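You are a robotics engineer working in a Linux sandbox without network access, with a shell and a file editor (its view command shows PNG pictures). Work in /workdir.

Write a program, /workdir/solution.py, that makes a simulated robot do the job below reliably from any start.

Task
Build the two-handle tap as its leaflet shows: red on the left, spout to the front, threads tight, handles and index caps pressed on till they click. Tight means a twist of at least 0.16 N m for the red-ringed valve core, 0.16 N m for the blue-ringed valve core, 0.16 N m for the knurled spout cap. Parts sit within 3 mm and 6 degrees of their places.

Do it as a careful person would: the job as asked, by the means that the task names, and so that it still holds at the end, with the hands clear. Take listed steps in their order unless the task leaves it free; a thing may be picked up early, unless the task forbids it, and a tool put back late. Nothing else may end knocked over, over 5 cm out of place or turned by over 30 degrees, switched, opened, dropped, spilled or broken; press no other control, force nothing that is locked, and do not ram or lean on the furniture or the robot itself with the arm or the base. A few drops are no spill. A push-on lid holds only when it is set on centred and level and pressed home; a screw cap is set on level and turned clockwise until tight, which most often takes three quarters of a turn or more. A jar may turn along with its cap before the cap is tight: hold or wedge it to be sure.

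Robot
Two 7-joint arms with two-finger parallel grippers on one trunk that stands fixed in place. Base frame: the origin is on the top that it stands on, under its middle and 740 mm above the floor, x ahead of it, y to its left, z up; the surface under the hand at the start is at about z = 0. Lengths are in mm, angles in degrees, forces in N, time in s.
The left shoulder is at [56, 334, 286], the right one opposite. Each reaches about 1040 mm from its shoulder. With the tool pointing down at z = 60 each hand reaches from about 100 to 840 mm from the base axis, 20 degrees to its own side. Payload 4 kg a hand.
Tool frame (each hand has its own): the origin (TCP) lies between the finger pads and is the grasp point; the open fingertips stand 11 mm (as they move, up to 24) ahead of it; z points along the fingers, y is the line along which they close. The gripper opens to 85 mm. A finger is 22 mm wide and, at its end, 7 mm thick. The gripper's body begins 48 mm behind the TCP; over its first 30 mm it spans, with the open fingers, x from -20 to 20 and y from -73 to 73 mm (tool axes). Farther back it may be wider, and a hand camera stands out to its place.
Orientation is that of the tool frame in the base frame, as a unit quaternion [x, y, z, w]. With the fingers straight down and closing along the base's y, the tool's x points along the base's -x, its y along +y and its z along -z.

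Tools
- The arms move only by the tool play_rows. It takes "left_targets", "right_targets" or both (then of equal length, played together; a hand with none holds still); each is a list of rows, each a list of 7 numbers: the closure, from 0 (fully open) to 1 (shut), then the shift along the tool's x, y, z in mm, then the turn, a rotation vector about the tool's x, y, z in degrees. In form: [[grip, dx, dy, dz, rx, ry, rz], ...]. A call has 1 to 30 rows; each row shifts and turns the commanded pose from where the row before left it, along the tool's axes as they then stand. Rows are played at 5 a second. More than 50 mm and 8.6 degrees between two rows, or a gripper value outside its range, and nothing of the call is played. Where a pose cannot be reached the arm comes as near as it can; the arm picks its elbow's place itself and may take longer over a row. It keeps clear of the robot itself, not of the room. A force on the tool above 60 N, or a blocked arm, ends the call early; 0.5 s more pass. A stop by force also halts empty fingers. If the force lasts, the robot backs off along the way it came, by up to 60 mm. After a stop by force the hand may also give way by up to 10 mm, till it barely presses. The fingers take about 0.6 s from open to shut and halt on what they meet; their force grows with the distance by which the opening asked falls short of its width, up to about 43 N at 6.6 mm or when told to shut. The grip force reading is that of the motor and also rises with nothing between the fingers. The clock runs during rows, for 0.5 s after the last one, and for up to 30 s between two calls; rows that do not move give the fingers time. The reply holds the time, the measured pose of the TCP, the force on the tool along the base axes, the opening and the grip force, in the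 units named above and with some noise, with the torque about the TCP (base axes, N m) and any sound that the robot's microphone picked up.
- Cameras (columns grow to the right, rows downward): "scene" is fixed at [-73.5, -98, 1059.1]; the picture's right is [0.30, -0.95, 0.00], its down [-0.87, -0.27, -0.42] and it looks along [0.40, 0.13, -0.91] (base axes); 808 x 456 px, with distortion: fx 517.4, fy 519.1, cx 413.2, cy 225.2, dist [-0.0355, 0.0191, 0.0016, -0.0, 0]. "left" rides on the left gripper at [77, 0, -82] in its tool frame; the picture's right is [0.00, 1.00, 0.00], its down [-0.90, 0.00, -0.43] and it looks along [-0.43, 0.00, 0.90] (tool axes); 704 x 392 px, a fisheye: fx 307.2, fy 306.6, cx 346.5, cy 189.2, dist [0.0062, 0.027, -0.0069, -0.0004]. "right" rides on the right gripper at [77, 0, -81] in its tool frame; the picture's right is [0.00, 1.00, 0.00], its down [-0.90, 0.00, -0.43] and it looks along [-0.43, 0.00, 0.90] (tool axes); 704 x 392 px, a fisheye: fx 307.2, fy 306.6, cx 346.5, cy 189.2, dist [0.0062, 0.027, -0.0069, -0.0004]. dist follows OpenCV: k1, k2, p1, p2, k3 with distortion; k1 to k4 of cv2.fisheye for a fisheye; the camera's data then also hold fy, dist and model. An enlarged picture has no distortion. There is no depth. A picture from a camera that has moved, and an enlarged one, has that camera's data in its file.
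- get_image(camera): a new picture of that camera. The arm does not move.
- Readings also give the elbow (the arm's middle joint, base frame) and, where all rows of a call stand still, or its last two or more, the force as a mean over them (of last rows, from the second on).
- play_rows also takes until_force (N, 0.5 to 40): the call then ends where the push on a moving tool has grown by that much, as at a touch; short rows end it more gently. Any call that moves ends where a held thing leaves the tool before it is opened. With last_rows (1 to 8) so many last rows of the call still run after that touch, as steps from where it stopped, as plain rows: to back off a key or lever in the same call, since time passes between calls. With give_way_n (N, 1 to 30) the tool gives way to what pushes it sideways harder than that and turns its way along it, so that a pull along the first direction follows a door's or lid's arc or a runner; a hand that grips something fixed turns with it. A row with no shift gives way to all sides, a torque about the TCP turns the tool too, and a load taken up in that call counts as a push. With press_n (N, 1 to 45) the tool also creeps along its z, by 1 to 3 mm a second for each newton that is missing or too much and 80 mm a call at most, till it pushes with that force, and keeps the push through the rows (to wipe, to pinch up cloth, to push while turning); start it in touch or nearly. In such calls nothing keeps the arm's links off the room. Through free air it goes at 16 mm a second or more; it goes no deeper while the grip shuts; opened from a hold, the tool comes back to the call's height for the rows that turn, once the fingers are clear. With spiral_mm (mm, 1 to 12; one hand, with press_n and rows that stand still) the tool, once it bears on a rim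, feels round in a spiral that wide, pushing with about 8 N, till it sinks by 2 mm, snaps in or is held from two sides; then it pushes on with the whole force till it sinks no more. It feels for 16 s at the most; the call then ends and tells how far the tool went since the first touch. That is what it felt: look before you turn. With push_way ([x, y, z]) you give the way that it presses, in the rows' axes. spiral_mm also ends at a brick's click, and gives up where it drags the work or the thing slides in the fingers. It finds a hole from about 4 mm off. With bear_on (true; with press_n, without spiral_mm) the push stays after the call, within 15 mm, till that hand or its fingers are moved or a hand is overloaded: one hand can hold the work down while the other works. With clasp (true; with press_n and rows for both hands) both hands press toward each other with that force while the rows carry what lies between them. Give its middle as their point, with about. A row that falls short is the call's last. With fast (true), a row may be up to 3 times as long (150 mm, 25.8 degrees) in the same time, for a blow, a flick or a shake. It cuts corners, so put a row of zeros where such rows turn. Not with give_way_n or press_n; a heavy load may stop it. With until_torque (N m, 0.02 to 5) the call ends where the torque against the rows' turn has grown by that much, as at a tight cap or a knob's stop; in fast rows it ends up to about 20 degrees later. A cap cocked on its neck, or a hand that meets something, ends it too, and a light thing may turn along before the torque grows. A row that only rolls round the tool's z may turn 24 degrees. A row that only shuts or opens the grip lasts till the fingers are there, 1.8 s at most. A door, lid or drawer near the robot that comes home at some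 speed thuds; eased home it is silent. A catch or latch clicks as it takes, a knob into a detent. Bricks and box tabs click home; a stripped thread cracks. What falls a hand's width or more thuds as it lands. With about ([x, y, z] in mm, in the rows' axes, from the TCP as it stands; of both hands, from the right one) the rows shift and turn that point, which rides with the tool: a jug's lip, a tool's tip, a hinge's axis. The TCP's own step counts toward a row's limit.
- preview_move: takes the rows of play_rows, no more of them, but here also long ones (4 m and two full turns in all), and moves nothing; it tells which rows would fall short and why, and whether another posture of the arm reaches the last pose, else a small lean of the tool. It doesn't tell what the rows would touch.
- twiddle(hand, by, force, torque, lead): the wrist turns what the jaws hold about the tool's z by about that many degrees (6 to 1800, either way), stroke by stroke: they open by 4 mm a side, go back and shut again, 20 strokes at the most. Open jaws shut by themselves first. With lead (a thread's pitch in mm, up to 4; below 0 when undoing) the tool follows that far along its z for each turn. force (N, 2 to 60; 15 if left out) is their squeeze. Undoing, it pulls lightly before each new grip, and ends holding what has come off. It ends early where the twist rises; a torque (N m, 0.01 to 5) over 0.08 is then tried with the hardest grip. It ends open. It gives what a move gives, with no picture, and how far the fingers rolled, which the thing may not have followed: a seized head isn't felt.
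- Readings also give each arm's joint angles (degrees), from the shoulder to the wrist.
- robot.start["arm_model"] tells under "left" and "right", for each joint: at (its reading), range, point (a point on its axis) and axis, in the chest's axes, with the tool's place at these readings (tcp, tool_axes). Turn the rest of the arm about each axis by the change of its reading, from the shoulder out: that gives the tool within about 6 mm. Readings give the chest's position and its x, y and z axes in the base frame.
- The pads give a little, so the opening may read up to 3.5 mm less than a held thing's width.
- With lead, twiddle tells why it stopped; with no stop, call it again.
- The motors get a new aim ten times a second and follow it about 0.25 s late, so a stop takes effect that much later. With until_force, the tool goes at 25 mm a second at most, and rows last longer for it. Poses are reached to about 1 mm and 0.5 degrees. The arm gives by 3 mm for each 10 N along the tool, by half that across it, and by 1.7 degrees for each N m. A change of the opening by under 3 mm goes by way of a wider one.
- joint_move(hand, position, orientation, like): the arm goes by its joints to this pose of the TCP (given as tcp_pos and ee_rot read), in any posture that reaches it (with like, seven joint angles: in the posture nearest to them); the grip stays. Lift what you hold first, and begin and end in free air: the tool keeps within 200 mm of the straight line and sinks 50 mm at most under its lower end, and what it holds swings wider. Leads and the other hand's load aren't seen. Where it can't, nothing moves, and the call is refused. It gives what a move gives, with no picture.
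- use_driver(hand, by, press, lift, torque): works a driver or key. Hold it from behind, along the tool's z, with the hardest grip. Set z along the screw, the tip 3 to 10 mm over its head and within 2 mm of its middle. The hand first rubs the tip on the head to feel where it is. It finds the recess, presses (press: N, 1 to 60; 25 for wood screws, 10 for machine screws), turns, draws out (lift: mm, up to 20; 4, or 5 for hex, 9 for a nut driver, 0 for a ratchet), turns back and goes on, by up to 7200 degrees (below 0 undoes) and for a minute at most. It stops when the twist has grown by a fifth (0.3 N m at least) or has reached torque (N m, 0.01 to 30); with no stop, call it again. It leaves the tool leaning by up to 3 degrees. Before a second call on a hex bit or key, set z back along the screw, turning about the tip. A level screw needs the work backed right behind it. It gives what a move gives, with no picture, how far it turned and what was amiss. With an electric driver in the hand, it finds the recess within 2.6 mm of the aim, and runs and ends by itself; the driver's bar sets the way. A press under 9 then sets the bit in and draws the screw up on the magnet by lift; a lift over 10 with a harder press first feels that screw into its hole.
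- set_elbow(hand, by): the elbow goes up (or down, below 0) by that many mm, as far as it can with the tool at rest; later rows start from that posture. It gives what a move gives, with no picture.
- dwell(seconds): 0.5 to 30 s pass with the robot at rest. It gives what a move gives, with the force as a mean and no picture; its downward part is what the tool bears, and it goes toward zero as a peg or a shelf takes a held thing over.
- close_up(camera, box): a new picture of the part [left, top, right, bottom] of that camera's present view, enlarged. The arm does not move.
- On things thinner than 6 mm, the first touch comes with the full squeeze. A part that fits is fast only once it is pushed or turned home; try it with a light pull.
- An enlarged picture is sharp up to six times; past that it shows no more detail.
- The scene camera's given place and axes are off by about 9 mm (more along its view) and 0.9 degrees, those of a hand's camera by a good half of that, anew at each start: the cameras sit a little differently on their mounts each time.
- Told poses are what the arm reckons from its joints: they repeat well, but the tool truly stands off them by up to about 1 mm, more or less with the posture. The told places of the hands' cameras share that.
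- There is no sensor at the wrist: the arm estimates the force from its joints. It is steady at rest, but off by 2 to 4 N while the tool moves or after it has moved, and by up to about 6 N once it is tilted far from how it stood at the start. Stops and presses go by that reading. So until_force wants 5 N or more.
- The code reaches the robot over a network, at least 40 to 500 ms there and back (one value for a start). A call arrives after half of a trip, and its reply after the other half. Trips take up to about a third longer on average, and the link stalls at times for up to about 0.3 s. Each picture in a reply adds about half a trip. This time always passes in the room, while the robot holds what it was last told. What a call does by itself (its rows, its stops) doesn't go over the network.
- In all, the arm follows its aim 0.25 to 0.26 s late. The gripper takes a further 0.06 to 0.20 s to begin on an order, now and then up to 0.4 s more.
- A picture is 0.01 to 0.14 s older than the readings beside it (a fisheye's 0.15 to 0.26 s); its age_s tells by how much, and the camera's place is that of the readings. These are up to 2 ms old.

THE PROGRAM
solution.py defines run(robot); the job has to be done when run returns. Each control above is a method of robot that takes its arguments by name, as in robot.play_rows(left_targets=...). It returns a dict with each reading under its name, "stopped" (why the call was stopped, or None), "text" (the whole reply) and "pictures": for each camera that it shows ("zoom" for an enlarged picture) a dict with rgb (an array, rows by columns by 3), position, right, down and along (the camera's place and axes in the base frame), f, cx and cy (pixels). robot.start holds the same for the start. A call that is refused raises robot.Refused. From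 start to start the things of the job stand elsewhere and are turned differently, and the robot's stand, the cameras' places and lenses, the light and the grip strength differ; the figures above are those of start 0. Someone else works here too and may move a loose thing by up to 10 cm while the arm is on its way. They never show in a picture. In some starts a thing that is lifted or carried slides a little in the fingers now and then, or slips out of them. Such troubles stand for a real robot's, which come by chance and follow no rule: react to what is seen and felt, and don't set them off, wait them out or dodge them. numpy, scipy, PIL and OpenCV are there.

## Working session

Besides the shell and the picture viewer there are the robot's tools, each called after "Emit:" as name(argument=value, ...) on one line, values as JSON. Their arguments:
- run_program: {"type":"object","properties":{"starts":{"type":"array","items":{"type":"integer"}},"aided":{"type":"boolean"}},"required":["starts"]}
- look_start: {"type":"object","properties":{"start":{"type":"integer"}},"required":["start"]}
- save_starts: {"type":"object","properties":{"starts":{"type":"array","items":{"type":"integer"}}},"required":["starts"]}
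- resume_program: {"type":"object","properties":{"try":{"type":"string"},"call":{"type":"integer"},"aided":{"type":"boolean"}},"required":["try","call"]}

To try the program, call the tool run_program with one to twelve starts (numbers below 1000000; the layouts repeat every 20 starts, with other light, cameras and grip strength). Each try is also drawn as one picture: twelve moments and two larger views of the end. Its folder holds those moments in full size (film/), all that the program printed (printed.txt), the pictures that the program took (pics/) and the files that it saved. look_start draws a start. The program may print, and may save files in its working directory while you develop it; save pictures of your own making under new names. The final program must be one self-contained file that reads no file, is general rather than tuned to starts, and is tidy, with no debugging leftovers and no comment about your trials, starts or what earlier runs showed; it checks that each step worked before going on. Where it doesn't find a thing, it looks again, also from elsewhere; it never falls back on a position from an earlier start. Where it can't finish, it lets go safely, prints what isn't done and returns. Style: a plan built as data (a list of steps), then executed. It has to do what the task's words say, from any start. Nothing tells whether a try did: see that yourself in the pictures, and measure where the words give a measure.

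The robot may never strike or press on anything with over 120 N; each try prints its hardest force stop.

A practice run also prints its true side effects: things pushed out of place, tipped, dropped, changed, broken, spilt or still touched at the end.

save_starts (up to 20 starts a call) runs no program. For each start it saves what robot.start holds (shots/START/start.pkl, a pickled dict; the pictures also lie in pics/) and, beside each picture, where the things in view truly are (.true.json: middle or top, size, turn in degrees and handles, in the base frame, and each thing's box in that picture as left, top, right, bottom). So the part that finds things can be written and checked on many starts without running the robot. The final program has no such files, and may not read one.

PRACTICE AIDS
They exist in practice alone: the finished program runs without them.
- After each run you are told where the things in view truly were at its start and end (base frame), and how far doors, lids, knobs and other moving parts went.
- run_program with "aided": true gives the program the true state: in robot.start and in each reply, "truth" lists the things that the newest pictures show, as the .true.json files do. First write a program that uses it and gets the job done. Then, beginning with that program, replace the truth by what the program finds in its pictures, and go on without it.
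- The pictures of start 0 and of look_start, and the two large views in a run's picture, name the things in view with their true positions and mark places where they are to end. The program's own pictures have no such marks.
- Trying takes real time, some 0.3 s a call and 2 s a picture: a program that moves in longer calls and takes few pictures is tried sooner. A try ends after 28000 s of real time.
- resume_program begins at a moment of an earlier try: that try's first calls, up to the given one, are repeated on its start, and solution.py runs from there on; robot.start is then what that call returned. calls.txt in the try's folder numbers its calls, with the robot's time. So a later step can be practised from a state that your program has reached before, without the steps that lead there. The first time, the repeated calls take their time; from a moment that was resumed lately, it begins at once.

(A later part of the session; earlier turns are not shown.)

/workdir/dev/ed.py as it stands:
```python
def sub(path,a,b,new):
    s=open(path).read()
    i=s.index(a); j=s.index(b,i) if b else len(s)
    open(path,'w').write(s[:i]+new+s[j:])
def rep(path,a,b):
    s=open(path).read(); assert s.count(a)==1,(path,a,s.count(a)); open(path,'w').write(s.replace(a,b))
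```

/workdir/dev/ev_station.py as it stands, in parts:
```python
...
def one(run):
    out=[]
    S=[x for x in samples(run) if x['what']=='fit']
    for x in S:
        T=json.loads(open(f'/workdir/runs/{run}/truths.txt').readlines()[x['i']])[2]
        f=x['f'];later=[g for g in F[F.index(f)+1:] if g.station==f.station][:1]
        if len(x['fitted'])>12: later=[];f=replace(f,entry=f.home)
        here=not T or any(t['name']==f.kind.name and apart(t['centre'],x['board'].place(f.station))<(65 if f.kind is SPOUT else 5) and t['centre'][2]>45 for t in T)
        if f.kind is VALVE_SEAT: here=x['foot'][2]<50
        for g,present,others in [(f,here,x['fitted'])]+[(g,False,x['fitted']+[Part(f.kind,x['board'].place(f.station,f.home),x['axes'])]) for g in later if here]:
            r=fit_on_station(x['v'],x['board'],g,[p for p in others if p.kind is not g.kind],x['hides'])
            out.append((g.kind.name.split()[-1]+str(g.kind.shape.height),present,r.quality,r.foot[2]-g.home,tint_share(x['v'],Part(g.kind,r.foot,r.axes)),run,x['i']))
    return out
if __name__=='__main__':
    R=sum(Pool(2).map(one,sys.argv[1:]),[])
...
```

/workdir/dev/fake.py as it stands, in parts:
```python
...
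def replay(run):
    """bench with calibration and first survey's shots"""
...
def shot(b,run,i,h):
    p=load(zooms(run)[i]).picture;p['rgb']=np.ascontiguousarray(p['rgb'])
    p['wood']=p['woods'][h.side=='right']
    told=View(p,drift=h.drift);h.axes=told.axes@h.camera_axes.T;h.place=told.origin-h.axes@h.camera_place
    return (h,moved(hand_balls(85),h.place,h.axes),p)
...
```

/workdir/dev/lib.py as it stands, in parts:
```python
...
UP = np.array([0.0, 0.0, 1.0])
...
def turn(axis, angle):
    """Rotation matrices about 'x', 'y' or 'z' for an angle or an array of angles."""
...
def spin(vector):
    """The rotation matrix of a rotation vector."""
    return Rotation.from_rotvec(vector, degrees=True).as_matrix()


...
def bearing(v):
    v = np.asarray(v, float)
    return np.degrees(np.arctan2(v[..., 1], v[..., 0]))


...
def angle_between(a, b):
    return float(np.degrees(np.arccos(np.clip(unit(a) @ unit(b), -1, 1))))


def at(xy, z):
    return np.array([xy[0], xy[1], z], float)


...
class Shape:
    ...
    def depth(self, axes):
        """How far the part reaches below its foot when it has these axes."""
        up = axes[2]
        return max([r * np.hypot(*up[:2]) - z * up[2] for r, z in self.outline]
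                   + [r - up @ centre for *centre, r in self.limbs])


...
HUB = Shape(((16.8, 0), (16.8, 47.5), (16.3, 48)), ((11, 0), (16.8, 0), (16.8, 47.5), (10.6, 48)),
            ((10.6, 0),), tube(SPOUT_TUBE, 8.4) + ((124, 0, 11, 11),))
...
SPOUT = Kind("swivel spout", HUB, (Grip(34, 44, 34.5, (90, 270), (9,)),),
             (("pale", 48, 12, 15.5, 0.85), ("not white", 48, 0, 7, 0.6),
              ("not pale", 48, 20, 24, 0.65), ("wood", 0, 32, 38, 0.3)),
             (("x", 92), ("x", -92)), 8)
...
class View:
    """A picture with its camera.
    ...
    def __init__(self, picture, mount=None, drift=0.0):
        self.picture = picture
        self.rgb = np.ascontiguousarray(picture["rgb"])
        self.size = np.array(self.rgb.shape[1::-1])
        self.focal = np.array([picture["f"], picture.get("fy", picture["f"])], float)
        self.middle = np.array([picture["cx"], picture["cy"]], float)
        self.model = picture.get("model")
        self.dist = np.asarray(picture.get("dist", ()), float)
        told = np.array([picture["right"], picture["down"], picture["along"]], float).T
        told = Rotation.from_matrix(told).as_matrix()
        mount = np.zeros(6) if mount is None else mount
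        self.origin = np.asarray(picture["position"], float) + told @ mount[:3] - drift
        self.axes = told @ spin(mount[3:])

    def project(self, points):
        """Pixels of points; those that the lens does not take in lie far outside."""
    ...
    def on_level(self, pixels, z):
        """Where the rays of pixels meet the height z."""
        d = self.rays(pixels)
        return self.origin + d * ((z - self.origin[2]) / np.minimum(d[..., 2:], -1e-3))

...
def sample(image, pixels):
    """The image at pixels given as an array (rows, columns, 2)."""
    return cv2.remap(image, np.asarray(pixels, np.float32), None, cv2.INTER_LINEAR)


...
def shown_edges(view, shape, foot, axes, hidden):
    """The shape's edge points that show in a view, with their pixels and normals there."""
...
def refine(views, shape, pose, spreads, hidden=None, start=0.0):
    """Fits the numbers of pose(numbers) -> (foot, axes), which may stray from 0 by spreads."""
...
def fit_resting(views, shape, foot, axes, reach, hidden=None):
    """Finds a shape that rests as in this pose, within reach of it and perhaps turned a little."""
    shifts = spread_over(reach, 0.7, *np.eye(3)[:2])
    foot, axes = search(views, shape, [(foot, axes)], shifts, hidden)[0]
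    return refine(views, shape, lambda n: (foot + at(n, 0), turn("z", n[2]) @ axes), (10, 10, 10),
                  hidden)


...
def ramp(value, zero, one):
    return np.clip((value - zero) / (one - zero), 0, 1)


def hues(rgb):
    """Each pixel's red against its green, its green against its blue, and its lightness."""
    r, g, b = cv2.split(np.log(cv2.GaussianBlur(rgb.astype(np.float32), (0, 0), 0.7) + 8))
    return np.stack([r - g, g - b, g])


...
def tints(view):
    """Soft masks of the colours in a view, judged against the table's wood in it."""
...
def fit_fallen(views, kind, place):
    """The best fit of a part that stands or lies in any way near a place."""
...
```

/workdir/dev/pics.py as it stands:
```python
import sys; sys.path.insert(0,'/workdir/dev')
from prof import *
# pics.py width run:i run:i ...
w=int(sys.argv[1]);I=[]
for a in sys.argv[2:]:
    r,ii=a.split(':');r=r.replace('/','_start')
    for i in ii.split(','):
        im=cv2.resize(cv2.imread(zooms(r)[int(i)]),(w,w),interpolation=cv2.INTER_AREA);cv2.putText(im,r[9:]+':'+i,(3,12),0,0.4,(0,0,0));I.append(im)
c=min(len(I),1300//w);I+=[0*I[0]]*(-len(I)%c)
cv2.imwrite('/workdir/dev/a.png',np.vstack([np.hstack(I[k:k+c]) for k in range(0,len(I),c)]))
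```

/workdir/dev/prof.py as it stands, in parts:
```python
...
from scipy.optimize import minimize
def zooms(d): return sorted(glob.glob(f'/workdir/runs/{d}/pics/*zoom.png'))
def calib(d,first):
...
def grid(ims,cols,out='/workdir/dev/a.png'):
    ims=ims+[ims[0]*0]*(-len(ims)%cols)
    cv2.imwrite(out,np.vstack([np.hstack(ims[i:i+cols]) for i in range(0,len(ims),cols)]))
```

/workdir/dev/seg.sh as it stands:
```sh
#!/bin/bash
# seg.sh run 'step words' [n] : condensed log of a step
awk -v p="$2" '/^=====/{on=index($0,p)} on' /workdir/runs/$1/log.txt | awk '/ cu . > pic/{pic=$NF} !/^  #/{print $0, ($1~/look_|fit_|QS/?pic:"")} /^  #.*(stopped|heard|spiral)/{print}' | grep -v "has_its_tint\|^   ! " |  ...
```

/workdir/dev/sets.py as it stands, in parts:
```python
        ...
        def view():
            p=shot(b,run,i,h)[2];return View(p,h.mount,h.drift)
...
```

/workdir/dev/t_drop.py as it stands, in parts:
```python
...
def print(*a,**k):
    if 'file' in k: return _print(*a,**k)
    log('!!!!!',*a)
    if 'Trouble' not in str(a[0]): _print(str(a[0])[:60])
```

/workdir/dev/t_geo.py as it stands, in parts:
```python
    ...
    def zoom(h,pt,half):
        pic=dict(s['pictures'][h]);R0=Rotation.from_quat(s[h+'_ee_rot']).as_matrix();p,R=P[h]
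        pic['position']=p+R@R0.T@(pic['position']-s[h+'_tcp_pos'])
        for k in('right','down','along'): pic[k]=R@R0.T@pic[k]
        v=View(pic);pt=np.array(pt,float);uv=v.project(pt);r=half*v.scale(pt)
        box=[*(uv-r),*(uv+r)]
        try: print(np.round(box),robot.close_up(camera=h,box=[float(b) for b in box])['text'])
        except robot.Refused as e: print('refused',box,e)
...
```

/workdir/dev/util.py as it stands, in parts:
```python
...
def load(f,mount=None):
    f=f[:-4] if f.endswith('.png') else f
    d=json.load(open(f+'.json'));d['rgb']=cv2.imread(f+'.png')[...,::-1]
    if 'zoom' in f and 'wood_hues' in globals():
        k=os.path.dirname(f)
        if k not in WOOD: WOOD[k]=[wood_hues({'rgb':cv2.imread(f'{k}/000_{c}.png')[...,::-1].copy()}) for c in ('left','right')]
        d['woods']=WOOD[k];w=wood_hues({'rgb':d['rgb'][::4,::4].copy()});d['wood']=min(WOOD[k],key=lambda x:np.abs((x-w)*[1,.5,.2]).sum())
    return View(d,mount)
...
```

```bash
cd /workdir && dev/seg.sh 021_start78 "blue index" 70 140 | grep -v "fit_on_station\|tint_share\|take_stock" | sed -n 7,30p | uniq; echo;  dev/seg.sh 021_start76 "put on the spout" 70 140 | grep -v "fit_on_station\|tint_share\|take_stock" | sed -n 7,22p; echo; dev/seg.sh 021_start50 "seat into the left" 70 140 | grep -v "fit_on_station\|tint_share\|take_stock" | sed -n 7,16p
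```

```text
DROP blue index cap u0.48 [ 257.5 -335.6  169.3] 
#764 rows r 2x[0.7,-6.7,-8.4,0] > t2145 p[257.6,-314.9,168.8] F[-0.3,-0.6,1.1] T0.01 o26.1 heard: thud
!!!!!  DROP 
MOVED blue index cap -> [175.0, -488.0, 10.0] yaw -26.0 tilt 90 
choose_grasp right [177.7,-489.8,27.0] yaw-54 pitch15 sw0 cost50 gap38 pinch[0,0,15.5] 
QS [0.29, 0.29, 0.32, 0.33] pic240
!!!!!  the blue index cap is not where it was 
choose_grasp right [177.0,-490.4,27.0] yaw-54 pitch15 sw0 cost50 gap38 pinch[0,0,15.5] 
QS [0.24, 0.27, 0.34, 0.3] pic252
!!!!!  the blue index cap is not where it was 
fit_fallen [170.7,-495.9,9.8] yaw64 tilt90.0 q0.65 pic266
choose_grasp left [180.1,-476.5,26.9] yaw64 pitch35 sw0 cost77 gap38 pinch[2.0,0,19.5] 
!!!!!  the left hand cannot get a view of the blue index cap 
choose_grasp left [180.1,-476.5,26.9] yaw64 pitch35 sw0 cost77 gap38 pinch[2.0,0,19.5] 
!!!!!  the left hand cannot get a view of the blue index cap 
choose_grasp left [180.1,-476.5,26.9] yaw64 pitch35 sw0 cost77 gap38 pinch[2.0,0,19.5] 
!!!!!  the left hand cannot get a view of the blue index cap 
choose_grasp left [180.1,-476.5,26.9] yaw64 pitch35 sw0 cost77 gap38 pinch[2.0,0,19.5] 
!!!!!  the left hand cannot get a view of the blue index cap 
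choose_grasp left [180.1,-476.5,26.9] yaw64 pitch35 sw0 cost77 gap38 pinch[2.0,0,19.5] 
!!!!!  the left hand cannot get a view of the blue index cap 
choose_grasp left [180.1,-476.5,26.9] yaw64 pitch35 sw0 cost77 gap38 pinch[2.0,0,19.5] 
!!!!!  the left hand cannot get a view of the blue index cap 

DROP swivel spout u0.58 [389.6 -54.3 194.5] 
!!!!!  DROP 
MOVED swivel spout -> [501.0, -293.0, 14.0] yaw 132.0 tilt 94 
fit_fallen [559.4,-333.4,18.4] yaw-180 tilt92.0 q0.38 pic141
fit_fallen [435.4,-284.7,18.4] yaw-97 tilt92.0 q0.19 pic144
fit_fallen [352.9,-100.5,18.4] yaw-1 tilt92.0 q0.14 pic147
fit_fallen [352.6,151.5,18.4] yaw-180 tilt92.0 q0.17 pic150
fit_fallen [559.4,-333.4,18.4] yaw180 tilt92.0 q0.36 pic161
fit_fallen [433.1,-289.5,18.4] yaw-92 tilt92.0 q0.17 pic164
fit_fallen [352.2,-100.9,18.4] yaw1 tilt92.0 q0.14 pic167
fit_fallen [355.2,102.4,18.4] yaw4 tilt92.0 q0.16 pic170
!!!!!  the swivel spout is nowhere to be seen 
fit_fallen [559.4,-333.5,18.4] yaw-180 tilt92.0 q0.35 pic184
fit_fallen [433.5,-297.8,18.4] yaw83 tilt92.0 q0.19 pic187
fit_fallen [352.5,-101.0,18.4] yaw-0 tilt92.0 q0.15 pic190
fit_fallen [352.8,149.5,18.4] yaw2 tilt92.0 q0.21 pic193

DROP seat u0.33 [283.1 -49.6 194.8] 
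#56 rows r 2x[0.7,-2.6,15.4,0] > t136 p[312.7,-40.3,194.8] F[-0.9,-0.2,0.9] T0.14 o27.6 heard: thud, thud
!!!!!  DROP 
MOVED seat -> [65.0, -9.0, 10.0] yaw -13.0 tilt 90 
fit_fallen [66.6,-2.0,10.8] yaw-103 tilt90.0 q0.82 pic33
choose_grasp right [429.4,-249.7,28.9] yaw3 pitch-0 sw0 cost-16 gap39.6 pinch[0,0,20.9] 
look_closely seat [429.7,-248.9,0] yaw6 tilt0 s1.00 q0.94 pic34
choose_grasp right [429.7,-248.9,28.9] yaw6 pitch-0 sw0 cost-18 gap39.6 pinch[0,0,20.9] 
look_closely seat [429.8,-249.0,0] yaw4 tilt0 s1.00 q0.88 pic35
HELD seat [ 1.4  0.2 20.8] tilt -0 exp [ 0.5 -0.  21.1] 
```

```bash
cd /workdir && for f in runs/02[01]*/log.txt; do awk '/   DROP|^  #.*held thing left/{w=1;n=$0;k=0} w&&/MOVED/{print;w=0} w&&/^=====/{print "NOMOVE",n; w=0}' $f; done | sed -E 's/ *MOVED //; s/(red|blue)(-ringed)? //; s/ -> \[[^,]*, [^,]*, / z/; s/\.0\] yaw [^ ]*//; s/ u0.*//; s/ F\[.*//' | sort | uniq -c; python dev/pics.py 325 021/76:139,140,141 021/40:37,38,39 021/50:31,32
```

```text
      2 NOMOVE    DROP chrome shroud
      1 NOMOVE   #289 rows l 6x[1.0,0,0,-17.2] > t888 p[162.5,-206.8,132.8]
      1 NOMOVE   #53 rows r 6x[1.0,0,0,-18.5] > t144 p[239.5,104.4,138.0]
      1 chrome shroud z-718 tilt 0
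      6 chrome shroud z21 tilt 93
      2 chrome shroud z22 tilt 0
      1 chrome shroud z22 tilt 180
      4 cross handle z12 tilt 0
      3 cross handle z12 tilt 180
      2 index cap z10 tilt 58
      1 index cap z10 tilt 90
      2 index cap z8 tilt 180
      1 knurled spout cap z10 tilt 0
      1 knurled spout cap z10 tilt 180
      1 slide ring z3 tilt 0
      2 slide ring z3 tilt 180
      1 swivel spout z14 tilt 94
      3 swivel spout z40 tilt 0
      4 valve core z14 tilt 118
      1 valve core z15 tilt 90
      1 valve core z23 tilt 0
      2 valve seat z10 tilt 90
      1 valve seat z31 tilt 0
      7 valve seat z7 tilt 0
      2 valve seat z7 tilt 180
```

View /workdir/dev/a.png

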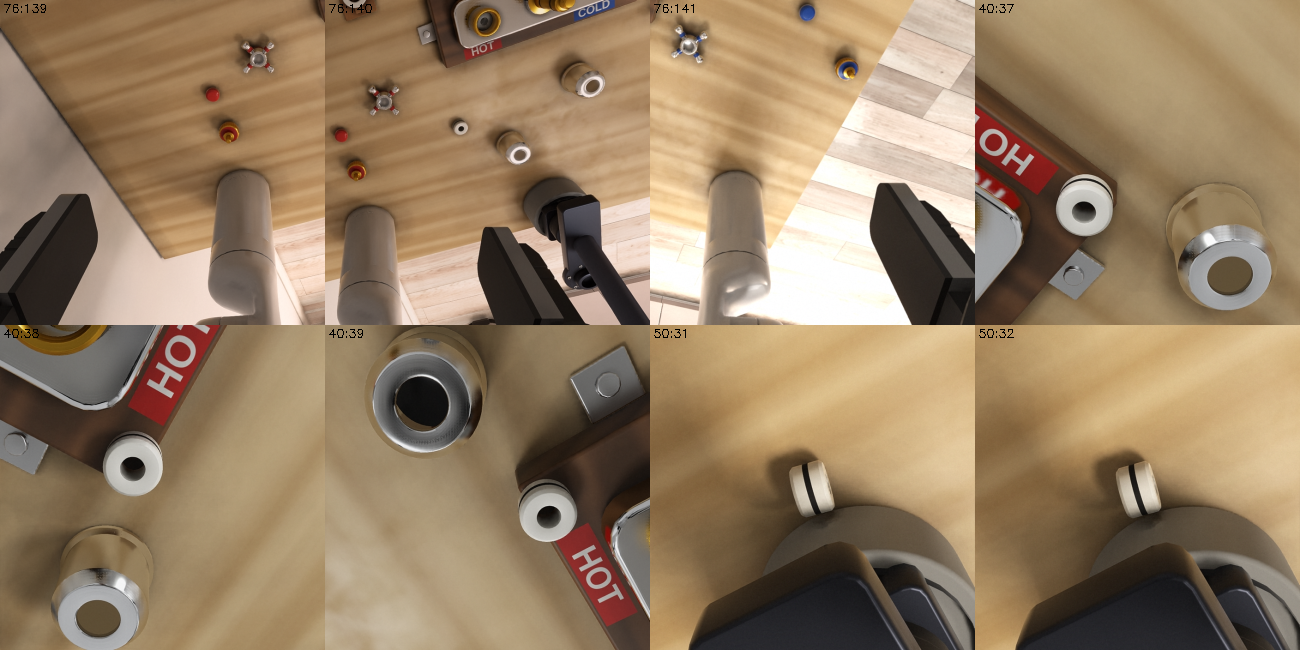

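```bash
cd /workdir && python - <<'E'
import sys; sys.path.insert(0,'dev')
from ed import *
rep('dev/prof.py',"""sorted(glob.glob(f'/workdir/runs/{d}/pics/*zoom.png'))""","""sorted(glob.glob(f'/workdir/runs/{d}/pics/*zoom.png'),key=lambda f:int(os.path.basename(f).split('_')[0]))""")
E
python dev/pics.py 325 021/76:139,140,141,142; grep -n "^\[141," runs/021_start76/truths.txt | grep -o '{[^}]*swivel[^}]*}'
```

```text
{"name": "swivel spout", "centre": [501.0, -293.0, 14.0], "size": [34.0, 151.0, 79.0], "yaw": 132.0, "tilt": 94, "foot_top_z": [-11.0, 38.0]}
```

View /workdir/dev/a.png

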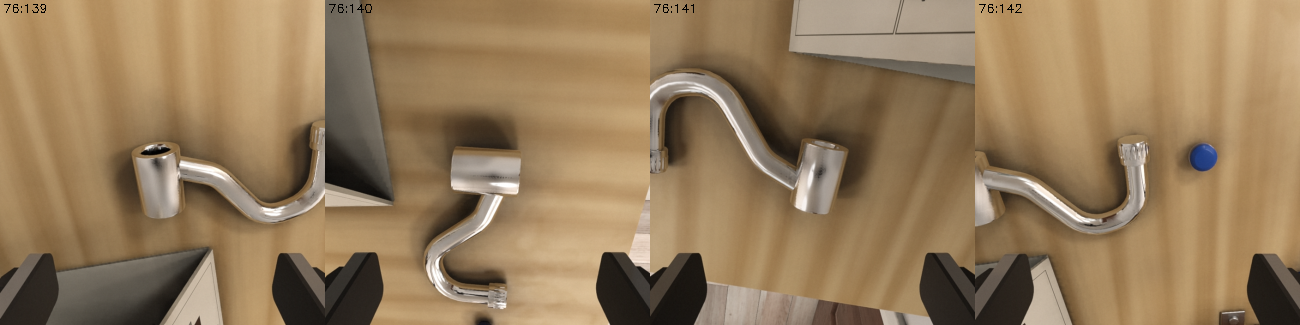

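```bash
cd /workdir && cat > /tmp/a.py <<'E'
import sys,time; sys.path.insert(0,'/workdir/dev')
from fake import *
run='021_start76'
b,shots,s=replay(run)
T={json.loads(l)[0]:json.loads(l) for l in open(f'runs/{run}/truths.txt')}
V=[]
for i in (139,140,141):
    h=b.hands[T[i][1]=='right'];V.append(View(shot(b,run,i,h)[2],h.mount,h.drift))
f=fit_fallen(V,SPOUT,np.array([559,-310,0.]));print(f)
for k in range(4):
    foot,axes=f.foot,f.axes
    f=refine(V,HUB,lambda n:(foot+n[:3],spin(n[3:])@axes),(10,10,5,5,5,5))
    A=turn('z',-bearing(f.axes[:,0]))@f.axes
    print(f.foot,f.quality,Rotation.from_matrix(A).as_rotvec(degrees=True),HUB.depth(f.axes),angle_between(A[:,2],UP),A[2])
ims=[]
for v in V:
    im=v.rgb[...,::-1].copy()
    for p in shown_edges(v,HUB,f.foot,f.axes,None)[1]: cv2.circle(im,tuple(p.round().astype(int)),2,(0,255,0),-1)
    ims.append(cv2.resize(im,(430,430)))
grid(ims,3)
E
python /tmp/a.py
```

```text
Fit(foot=array([ 559.35, -333.35,   18.45]), axes=array([[-1.  ,  0.  ,  0.  ],
       [ 0.  ,  0.03,  1.  ],
       [ 0.  ,  1.  , -0.03]]), quality=np.float64(0.379400260756193))
[ 559.34 -333.34   18.34] 0.37597911227154046 [91.74 -0.16  0.16] 18.2309461808664 91.7356080445224 [ 0.    1.   -0.03]
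[ 559.31 -333.35   18.35] 0.39374185136897 [91.76 -0.28  0.28] 18.255254402060093 91.76526350255308 [ 0.01  1.   -0.03]
[ 559.31 -333.34   18.34] 0.3877284595300261 [91.73 -0.29  0.3 ] 18.230470849537838 91.73502821089768 [ 0.01  1.   -0.03]
[ 559.31 -333.34   18.35] 0.3825065274151436 [91.74 -0.28  0.29] 18.23112488847852 91.73582604185667 [ 0.01  1.   -0.03]
```

View /workdir/dev/a.png

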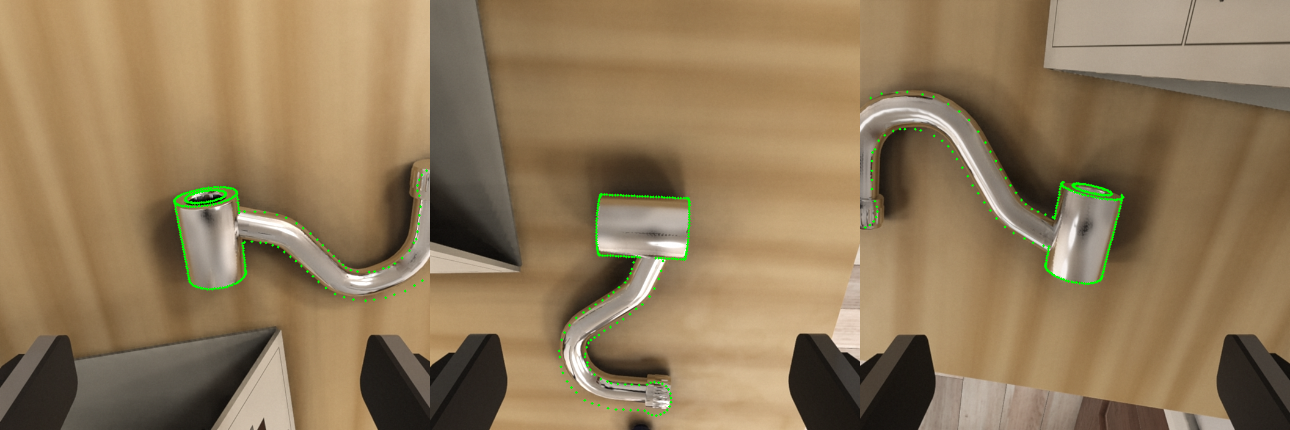

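```bash
cd /workdir && cat > /tmp/a.py <<'E'
import sys,time; sys.path.insert(0,'/workdir/dev')
from fake import *
run='021_start76'
b,shots,s=replay(run)
T={json.loads(l)[0]:json.loads(l) for l in open(f'runs/{run}/truths.txt')}
V=[]
for i in (139,140,141):
    h=b.hands[T[i][1]=='right'];V.append(View(shot(b,run,i,h)[2],h.mount,h.drift))
for tilt in (90,92,94):
  for droop in (1.5,3,4.5):
    axes=turn('z',180)@turn('y',droop)@turn('x',tilt);foot=at((559.3,-333.3),HUB.depth(axes))
    f0=fit_resting(V,HUB,foot,axes,2);foot,axes=f0.foot,f0.axes
    f=refine(V,HUB,lambda n:(foot+n[:3],spin(n[3:])@axes),(10,10,5,5,5,5))
    A=turn('z',-bearing(f.axes[:,0]))@f.axes
    print(tilt,droop,'%.2f %.2f'%(f0.quality,f.quality),f.foot,Rotation.from_matrix(A).as_rotvec(degrees=True),Rotation.from_matrix(A).as_euler('xyz',degrees=True),[round(fit_resting([v],HUB,foot,axes,2).quality,2) for v in V])
E
python /tmp/a.py | sed 's/np.float64//g'; grep -h "look_closely swivel" runs/02[01]*/log.txt | grep -o 'q0\.[0-9]*' | sort | tr '\n' ' '
```

```text
90 1.5 0.31 0.40 [ 559.3  -333.36   18.3 ] [91.63  1.21 -1.25] [91.64  1.56 -0.  ] [(0.4), (0.44), (0.43)]
90 3 0.36 0.46 [ 559.17 -333.34   18.43] [91.83  2.79 -2.88] [91.86  3.6   0.  ] [(0.45), (0.41), (0.46)]
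90 4.5 0.34 0.41 [ 559.08 -332.29   20.1 ] [90.69  3.43 -3.48] [90.74  4.39 -0.  ] [(0.41), (0.36), (0.42)]
92 1.5 0.42 0.42 [ 559.31 -333.35   18.46] [91.89  1.11 -1.15] [91.89  1.43  0.  ] [(0.44), (0.39), (0.49)]
92 3 0.42 0.46 [ 559.15 -333.34   18.46] [91.88  2.81 -2.91] [91.91  3.63  0.  ] [(0.47), (0.4), (0.47)]
92 4.5 0.38 0.45 [ 559.15 -333.1    20.55] [93.87  3.03 -3.24] [93.91  3.95  0.  ] [(0.47), (0.47), (0.43)]
94 1.5 0.42 0.45 [ 559.3  -333.12   20.16] [95.03  1.11 -1.21] [95.03  1.46 -0.  ] [(0.55), (0.38), (0.46)]
94 3 0.41 0.46 [ 559.16 -333.09   20.25] [94.78  2.6  -2.83] [94.81  3.41 -0.  ] [(0.54), (0.4), (0.46)]
94 4.5 0.46 0.44 [ 559.15 -333.15   20.25] [94.15  2.82 -3.03] [94.18  3.69  0.  ] [(0.58), (0.47), (0.45)]
q0.54 q0.55 q0.56 q0.57 q0.57 q0.58 q0.58 q0.59 q0.60 q0.60 q0.60 q0.60 q0.60 q0.61 q0.62 q0.62 q0.63 q0.63 q0.63 q0.63 q0.64 q0.65 q0.65 q0.65 q0.66 q0.66 q0.66 q0.66 q0.67 q0.67 q0.67 q0.69 q0.69 q0.70 q0.70 q0.71 q0.72 q0.72 q0.73 q0.74 
```

```bash
cd /workdir && cat > dev/ev_new.py <<'E'
import sys,time; sys.path.insert(0,'/workdir/dev')
from fake import *
def surveys(run):
    Z=zooms(run);P=[np.array(json.load(open(f[:-4]+'.json'))['position']) for f in Z]
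    return [i for i in range(8,len(Z)-7) if np.linalg.norm(P[i]-P[0])<5 and np.linalg.norm(P[i+1]-P[1])<5 and np.linalg.norm(P[i+7]-P[7])<5]
def change(view,before):
    pixels=np.stack(np.meshgrid(*map(np.arange,view.size)),-1)
    then=sample(before.rgb,before.project(view.on_level(pixels,0)))
    d=hues(view.rgb)-hues(then)
    d-=np.median(d,axis=(1,2),keepdims=True)
    return np.linalg.norm(d*np.array([1.5,1.5,0.6])[:,None,None],axis=0)*then.any(axis=2)
if __name__=='__main__':
    ims=[]
    for run,k,j in (('021_start40',0,1),('021_start76',-1,2),('021_start63',-1,3),('021_start78',-1,6)):
        b,shots,s=replay(run);S=surveys(run);print(run,S)
        h=shots[j][0];v=View(shot(b,run,S[k]+j,h)[2],h.mount,h.drift);w=View(shots[j][2],h.mount,h.drift)
        c=change(v,w);m=tints(v)
        new=ramp(c,0.1,0.2)*np.maximum(m['not wood'],m['sharp'])
        ims+=[cv2.resize(x,(325,325),interpolation=cv2.INTER_AREA) for x in (v.rgb[...,::-1],np.uint8(np.dstack([ramp(c,0,0.3),new,new])*255))]
    grid(ims,4)
E
python dev/ev_new.py
```

```text
021_start40 [23, 68, 113, 158, 194, 230, 266, 302]
021_start76 [23, 43, 71, 84, 104, 131, 174, 217, 260, 303, 346, 389, 432]
021_start63 [23, 44, 65]
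021_start78 [26, 43, 64, 85, 115, 132, 154, 184, 196, 208, 232, 244, 256]
```

View /workdir/dev/a.png

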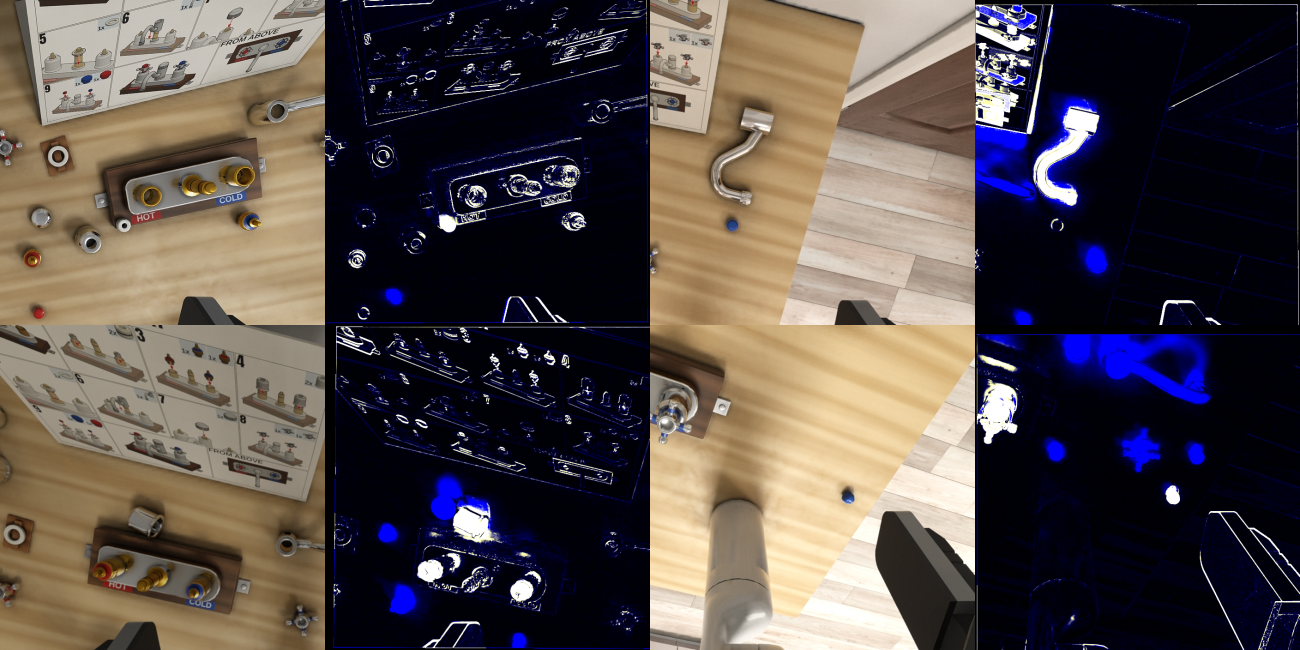

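```bash
cd /workdir && cat > dev/t_latch.py <<'E'
def run(robot):
    S=robot.start
    side='left' if S['left_tcp_pos'][2]<S['right_tcp_pos'][2] else 'right'
    def show(tag,r):
        T=[(t['name'][:12],t['centre'],t['tilt'],t.get('foot_top_z')) for t in r.get('truth') or [] if 'index' in t['name'] or 'handle' in t['name'] and 'leaf' not in t['name']] if tag=='look' else ''
        print(tag,r.get(side+'_tcp_pos'),r.get(side+'_contact_force'),r.get(side+'_opening'),re.findall(r'heard:.*',r['text']),T)
        return r
    def rows(tag,R,**k): return show(tag,robot.play_rows(**{side+'_targets':R},**k))
    def look(): show('look',robot.get_image(camera=side))
    show('start',S);look()
    z=S[side+'_tcp_pos'][2]
    rows('shut',[[1,0,0,0,0,0,0]])
    rows('down',[[1,0,0,(z-158)/8,0,0,0]]*8)
    r=rows('touch',[[1,0,0,1,0,0,0]]*12,until_force=5)
    for f in (10,20,35): r=rows('press',[[1,0,0,0,0,0,0]]*10,press_n=f)
    r=rows('up',[[1,0,0,-4,0,0,0]]*13)
    r=rows('open',[[0.55,0,0,0,0,0,0]]);look()
    z=r[side+'_tcp_pos'][2]
    rows('down',[[0.55,0,0,(z-140)/10,0,0,0]]*10)
    rows('grip',[[1,0,0,0,0,0,0]])
    for k in range(5): rows('pull',[[1,0,0,-1,0,0,0]]*2)
E
cat src/10_head.py dev/t_latch.py > solution.py
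```

```text
(no output)
```

Emit:
resume_program(try="022_start107", call=323, aided=true)

```text
start 107: the program ran to its end; ended at 994 s after 17 calls; force stops 0; side effects: mixer button cold is still touched; picture: runs/027_start107/film.png
truly, at the start (base frame, mm): valve seat middle [270.0, 110.0, 7.0], turned -59.0 degrees; chrome shroud middle [526.0, 242.0, 22.0], turned -80.0 degrees; valve seat middle [190.0, -47.0, 7.0], turned -119.0 degrees; chrome shroud middle [459.0, -170.0, 22.0], turned -170.0 degrees; slide ring middle [444.0, 55.0, 10.0], turned -110.0 degrees; swivel spout middle [501.0, -382.0, 40.0], turned -18.0 degrees; red-ringed valve core middle [265.0, -139.0, 23.0], turned -92.0 degrees; red-ringed cross handle middle [280.0, 175.0, 12.0], turned 101.0 degrees; red index cap middle [350.0, 121.0, 8.0], turned 60.0 degrees; blue-ringed valve core middle [460.0, -235.0, 23.0], turned -1.0 degrees; blue-ringed cross handle middle [377.0, -317.0, 12.0], turned -23.0 degrees; blue index cap middle [327.0, -424.0, 8.0], turned -111.0 degrees; knurled spout cap middle [446.0, 190.0, 10.0], turned -18.0 degrees; ring rest middle [444.0, 55.0, 4.0], turned -110.0 degrees; two-handle tap leaflet middle [619.0, -41.0, 133.0], turned -91.0 degrees
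truly, at the end (base frame, mm): valve seat middle [355.0, -28.0, 51.0], turned -6.0 degrees; chrome shroud middle [355.0, -172.0, 66.0], turned -95.0 degrees; valve seat middle [355.0, -172.0, 51.0], turned -109.0 degrees; chrome shroud middle [355.0, -28.0, 66.0], turned -110.0 degrees; slide ring middle [355.0, -100.0, 55.0], turned -102.0 degrees; swivel spout middle [295.0, -100.0, 95.0], turned -90.0 degrees; red-ringed valve core middle [355.0, -28.0, 81.0], turned -79.0 degrees; red-ringed cross handle middle [355.0, -28.0, 102.0], turned 90.0 degrees; red index cap middle [355.0, -28.0, 117.0], turned 46.0 degrees; blue-ringed valve core middle [355.0, -172.0, 81.0], turned 12.0 degrees; blue-ringed cross handle middle [355.0, -172.0, 102.0], turned 0.0 degrees; blue index cap middle [355.0, -172.0, 128.0], turned -66.0 degrees; knurled spout cap middle [355.0, -100.0, 115.0], turned -48.0 degrees; ring rest middle [444.0, 55.0, 4.0], turned -110.0 degrees; two-handle tap leaflet middle [619.0, -41.0, 133.0], turned -91.0 degrees
start [354.4, -172.1, 187.7] [0.7, 0.1, -0.2] 85.3 [] 
look None None None [] [('red-ringed c', [355.0, -28.0, 102.0], 0, [90.0, 114.0]), ('red index ca', [355.0, -28.0, 117.0], 0, [108.0, 125.0]), ('blue-ringed ', [355.0, -172.0, 102.0], 0, [90.0, 114.0]), ('blue index c', [355.0, -172.0, 118.0], 0, [109.0, 126.0])]
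shut [354.4, -172.1, 187.7] [0.8, 0.2, -0.3] 0.0 [] 
down [354.8, -172.6, 157.8] [0.4, -0.4, -0.1] 0.0 [] 
touch [355.1, -172.0, 150.3] [0.7, -0.4, 1.4] 0.0 [] 
press [355.2, -172.1, 150.1] [-0.7, 0.0, 10.2] 0.0 [] 
press [355.4, -172.0, 150.1] [-2.7, -1.2, 19.5] 0.0 [] 
press [355.5, -171.8, 149.9] [-7.0, -3.1, 36.5] 0.0 [] 
up [354.5, -172.0, 187.2] [0.9, -0.8, 0.9] 0.0 [] 
open [354.6, -172.1, 187.0] [1.1, -0.7, 0.9] 38.0 [] 
look None None None [] [('red-ringed c', [355.0, -28.0, 102.0], 0, [90.0, 114.0]), ('red index ca', [355.0, -28.0, 117.0], 0, [108.0, 125.0]), ('blue-ringed ', [355.0, -172.0, 102.0], 0, [90.0, 114.0]), ('blue index c', [355.0, -172.0, 118.0], 0, [109.0, 126.0])]
down [354.5, -172.2, 139.6] [0.1, 0.2, 0.7] 38.0 [] 
grip [354.5, -172.4, 139.6] [0.7, -0.7, 0.9] 20.0 [] 
pull [354.5, -172.1, 142.0] [0.1, -0.2, 0.2] 20.0 ['heard: pop'] 
pull [354.5, -172.2, 144.3] [0.0, 0.4, 0.0] 20.0 [] 
pull [354.5, -172.0, 146.2] [-0.6, 0.3, 0.5] 20.0 [] 
pull [354.7, -172.1, 148.1] [-0.4, 0.1, -0.1] 20.0 [] 
pull [354.4, -172.3, 150.3] [-0.6, 0.2, 0.1] 20.0 []
```

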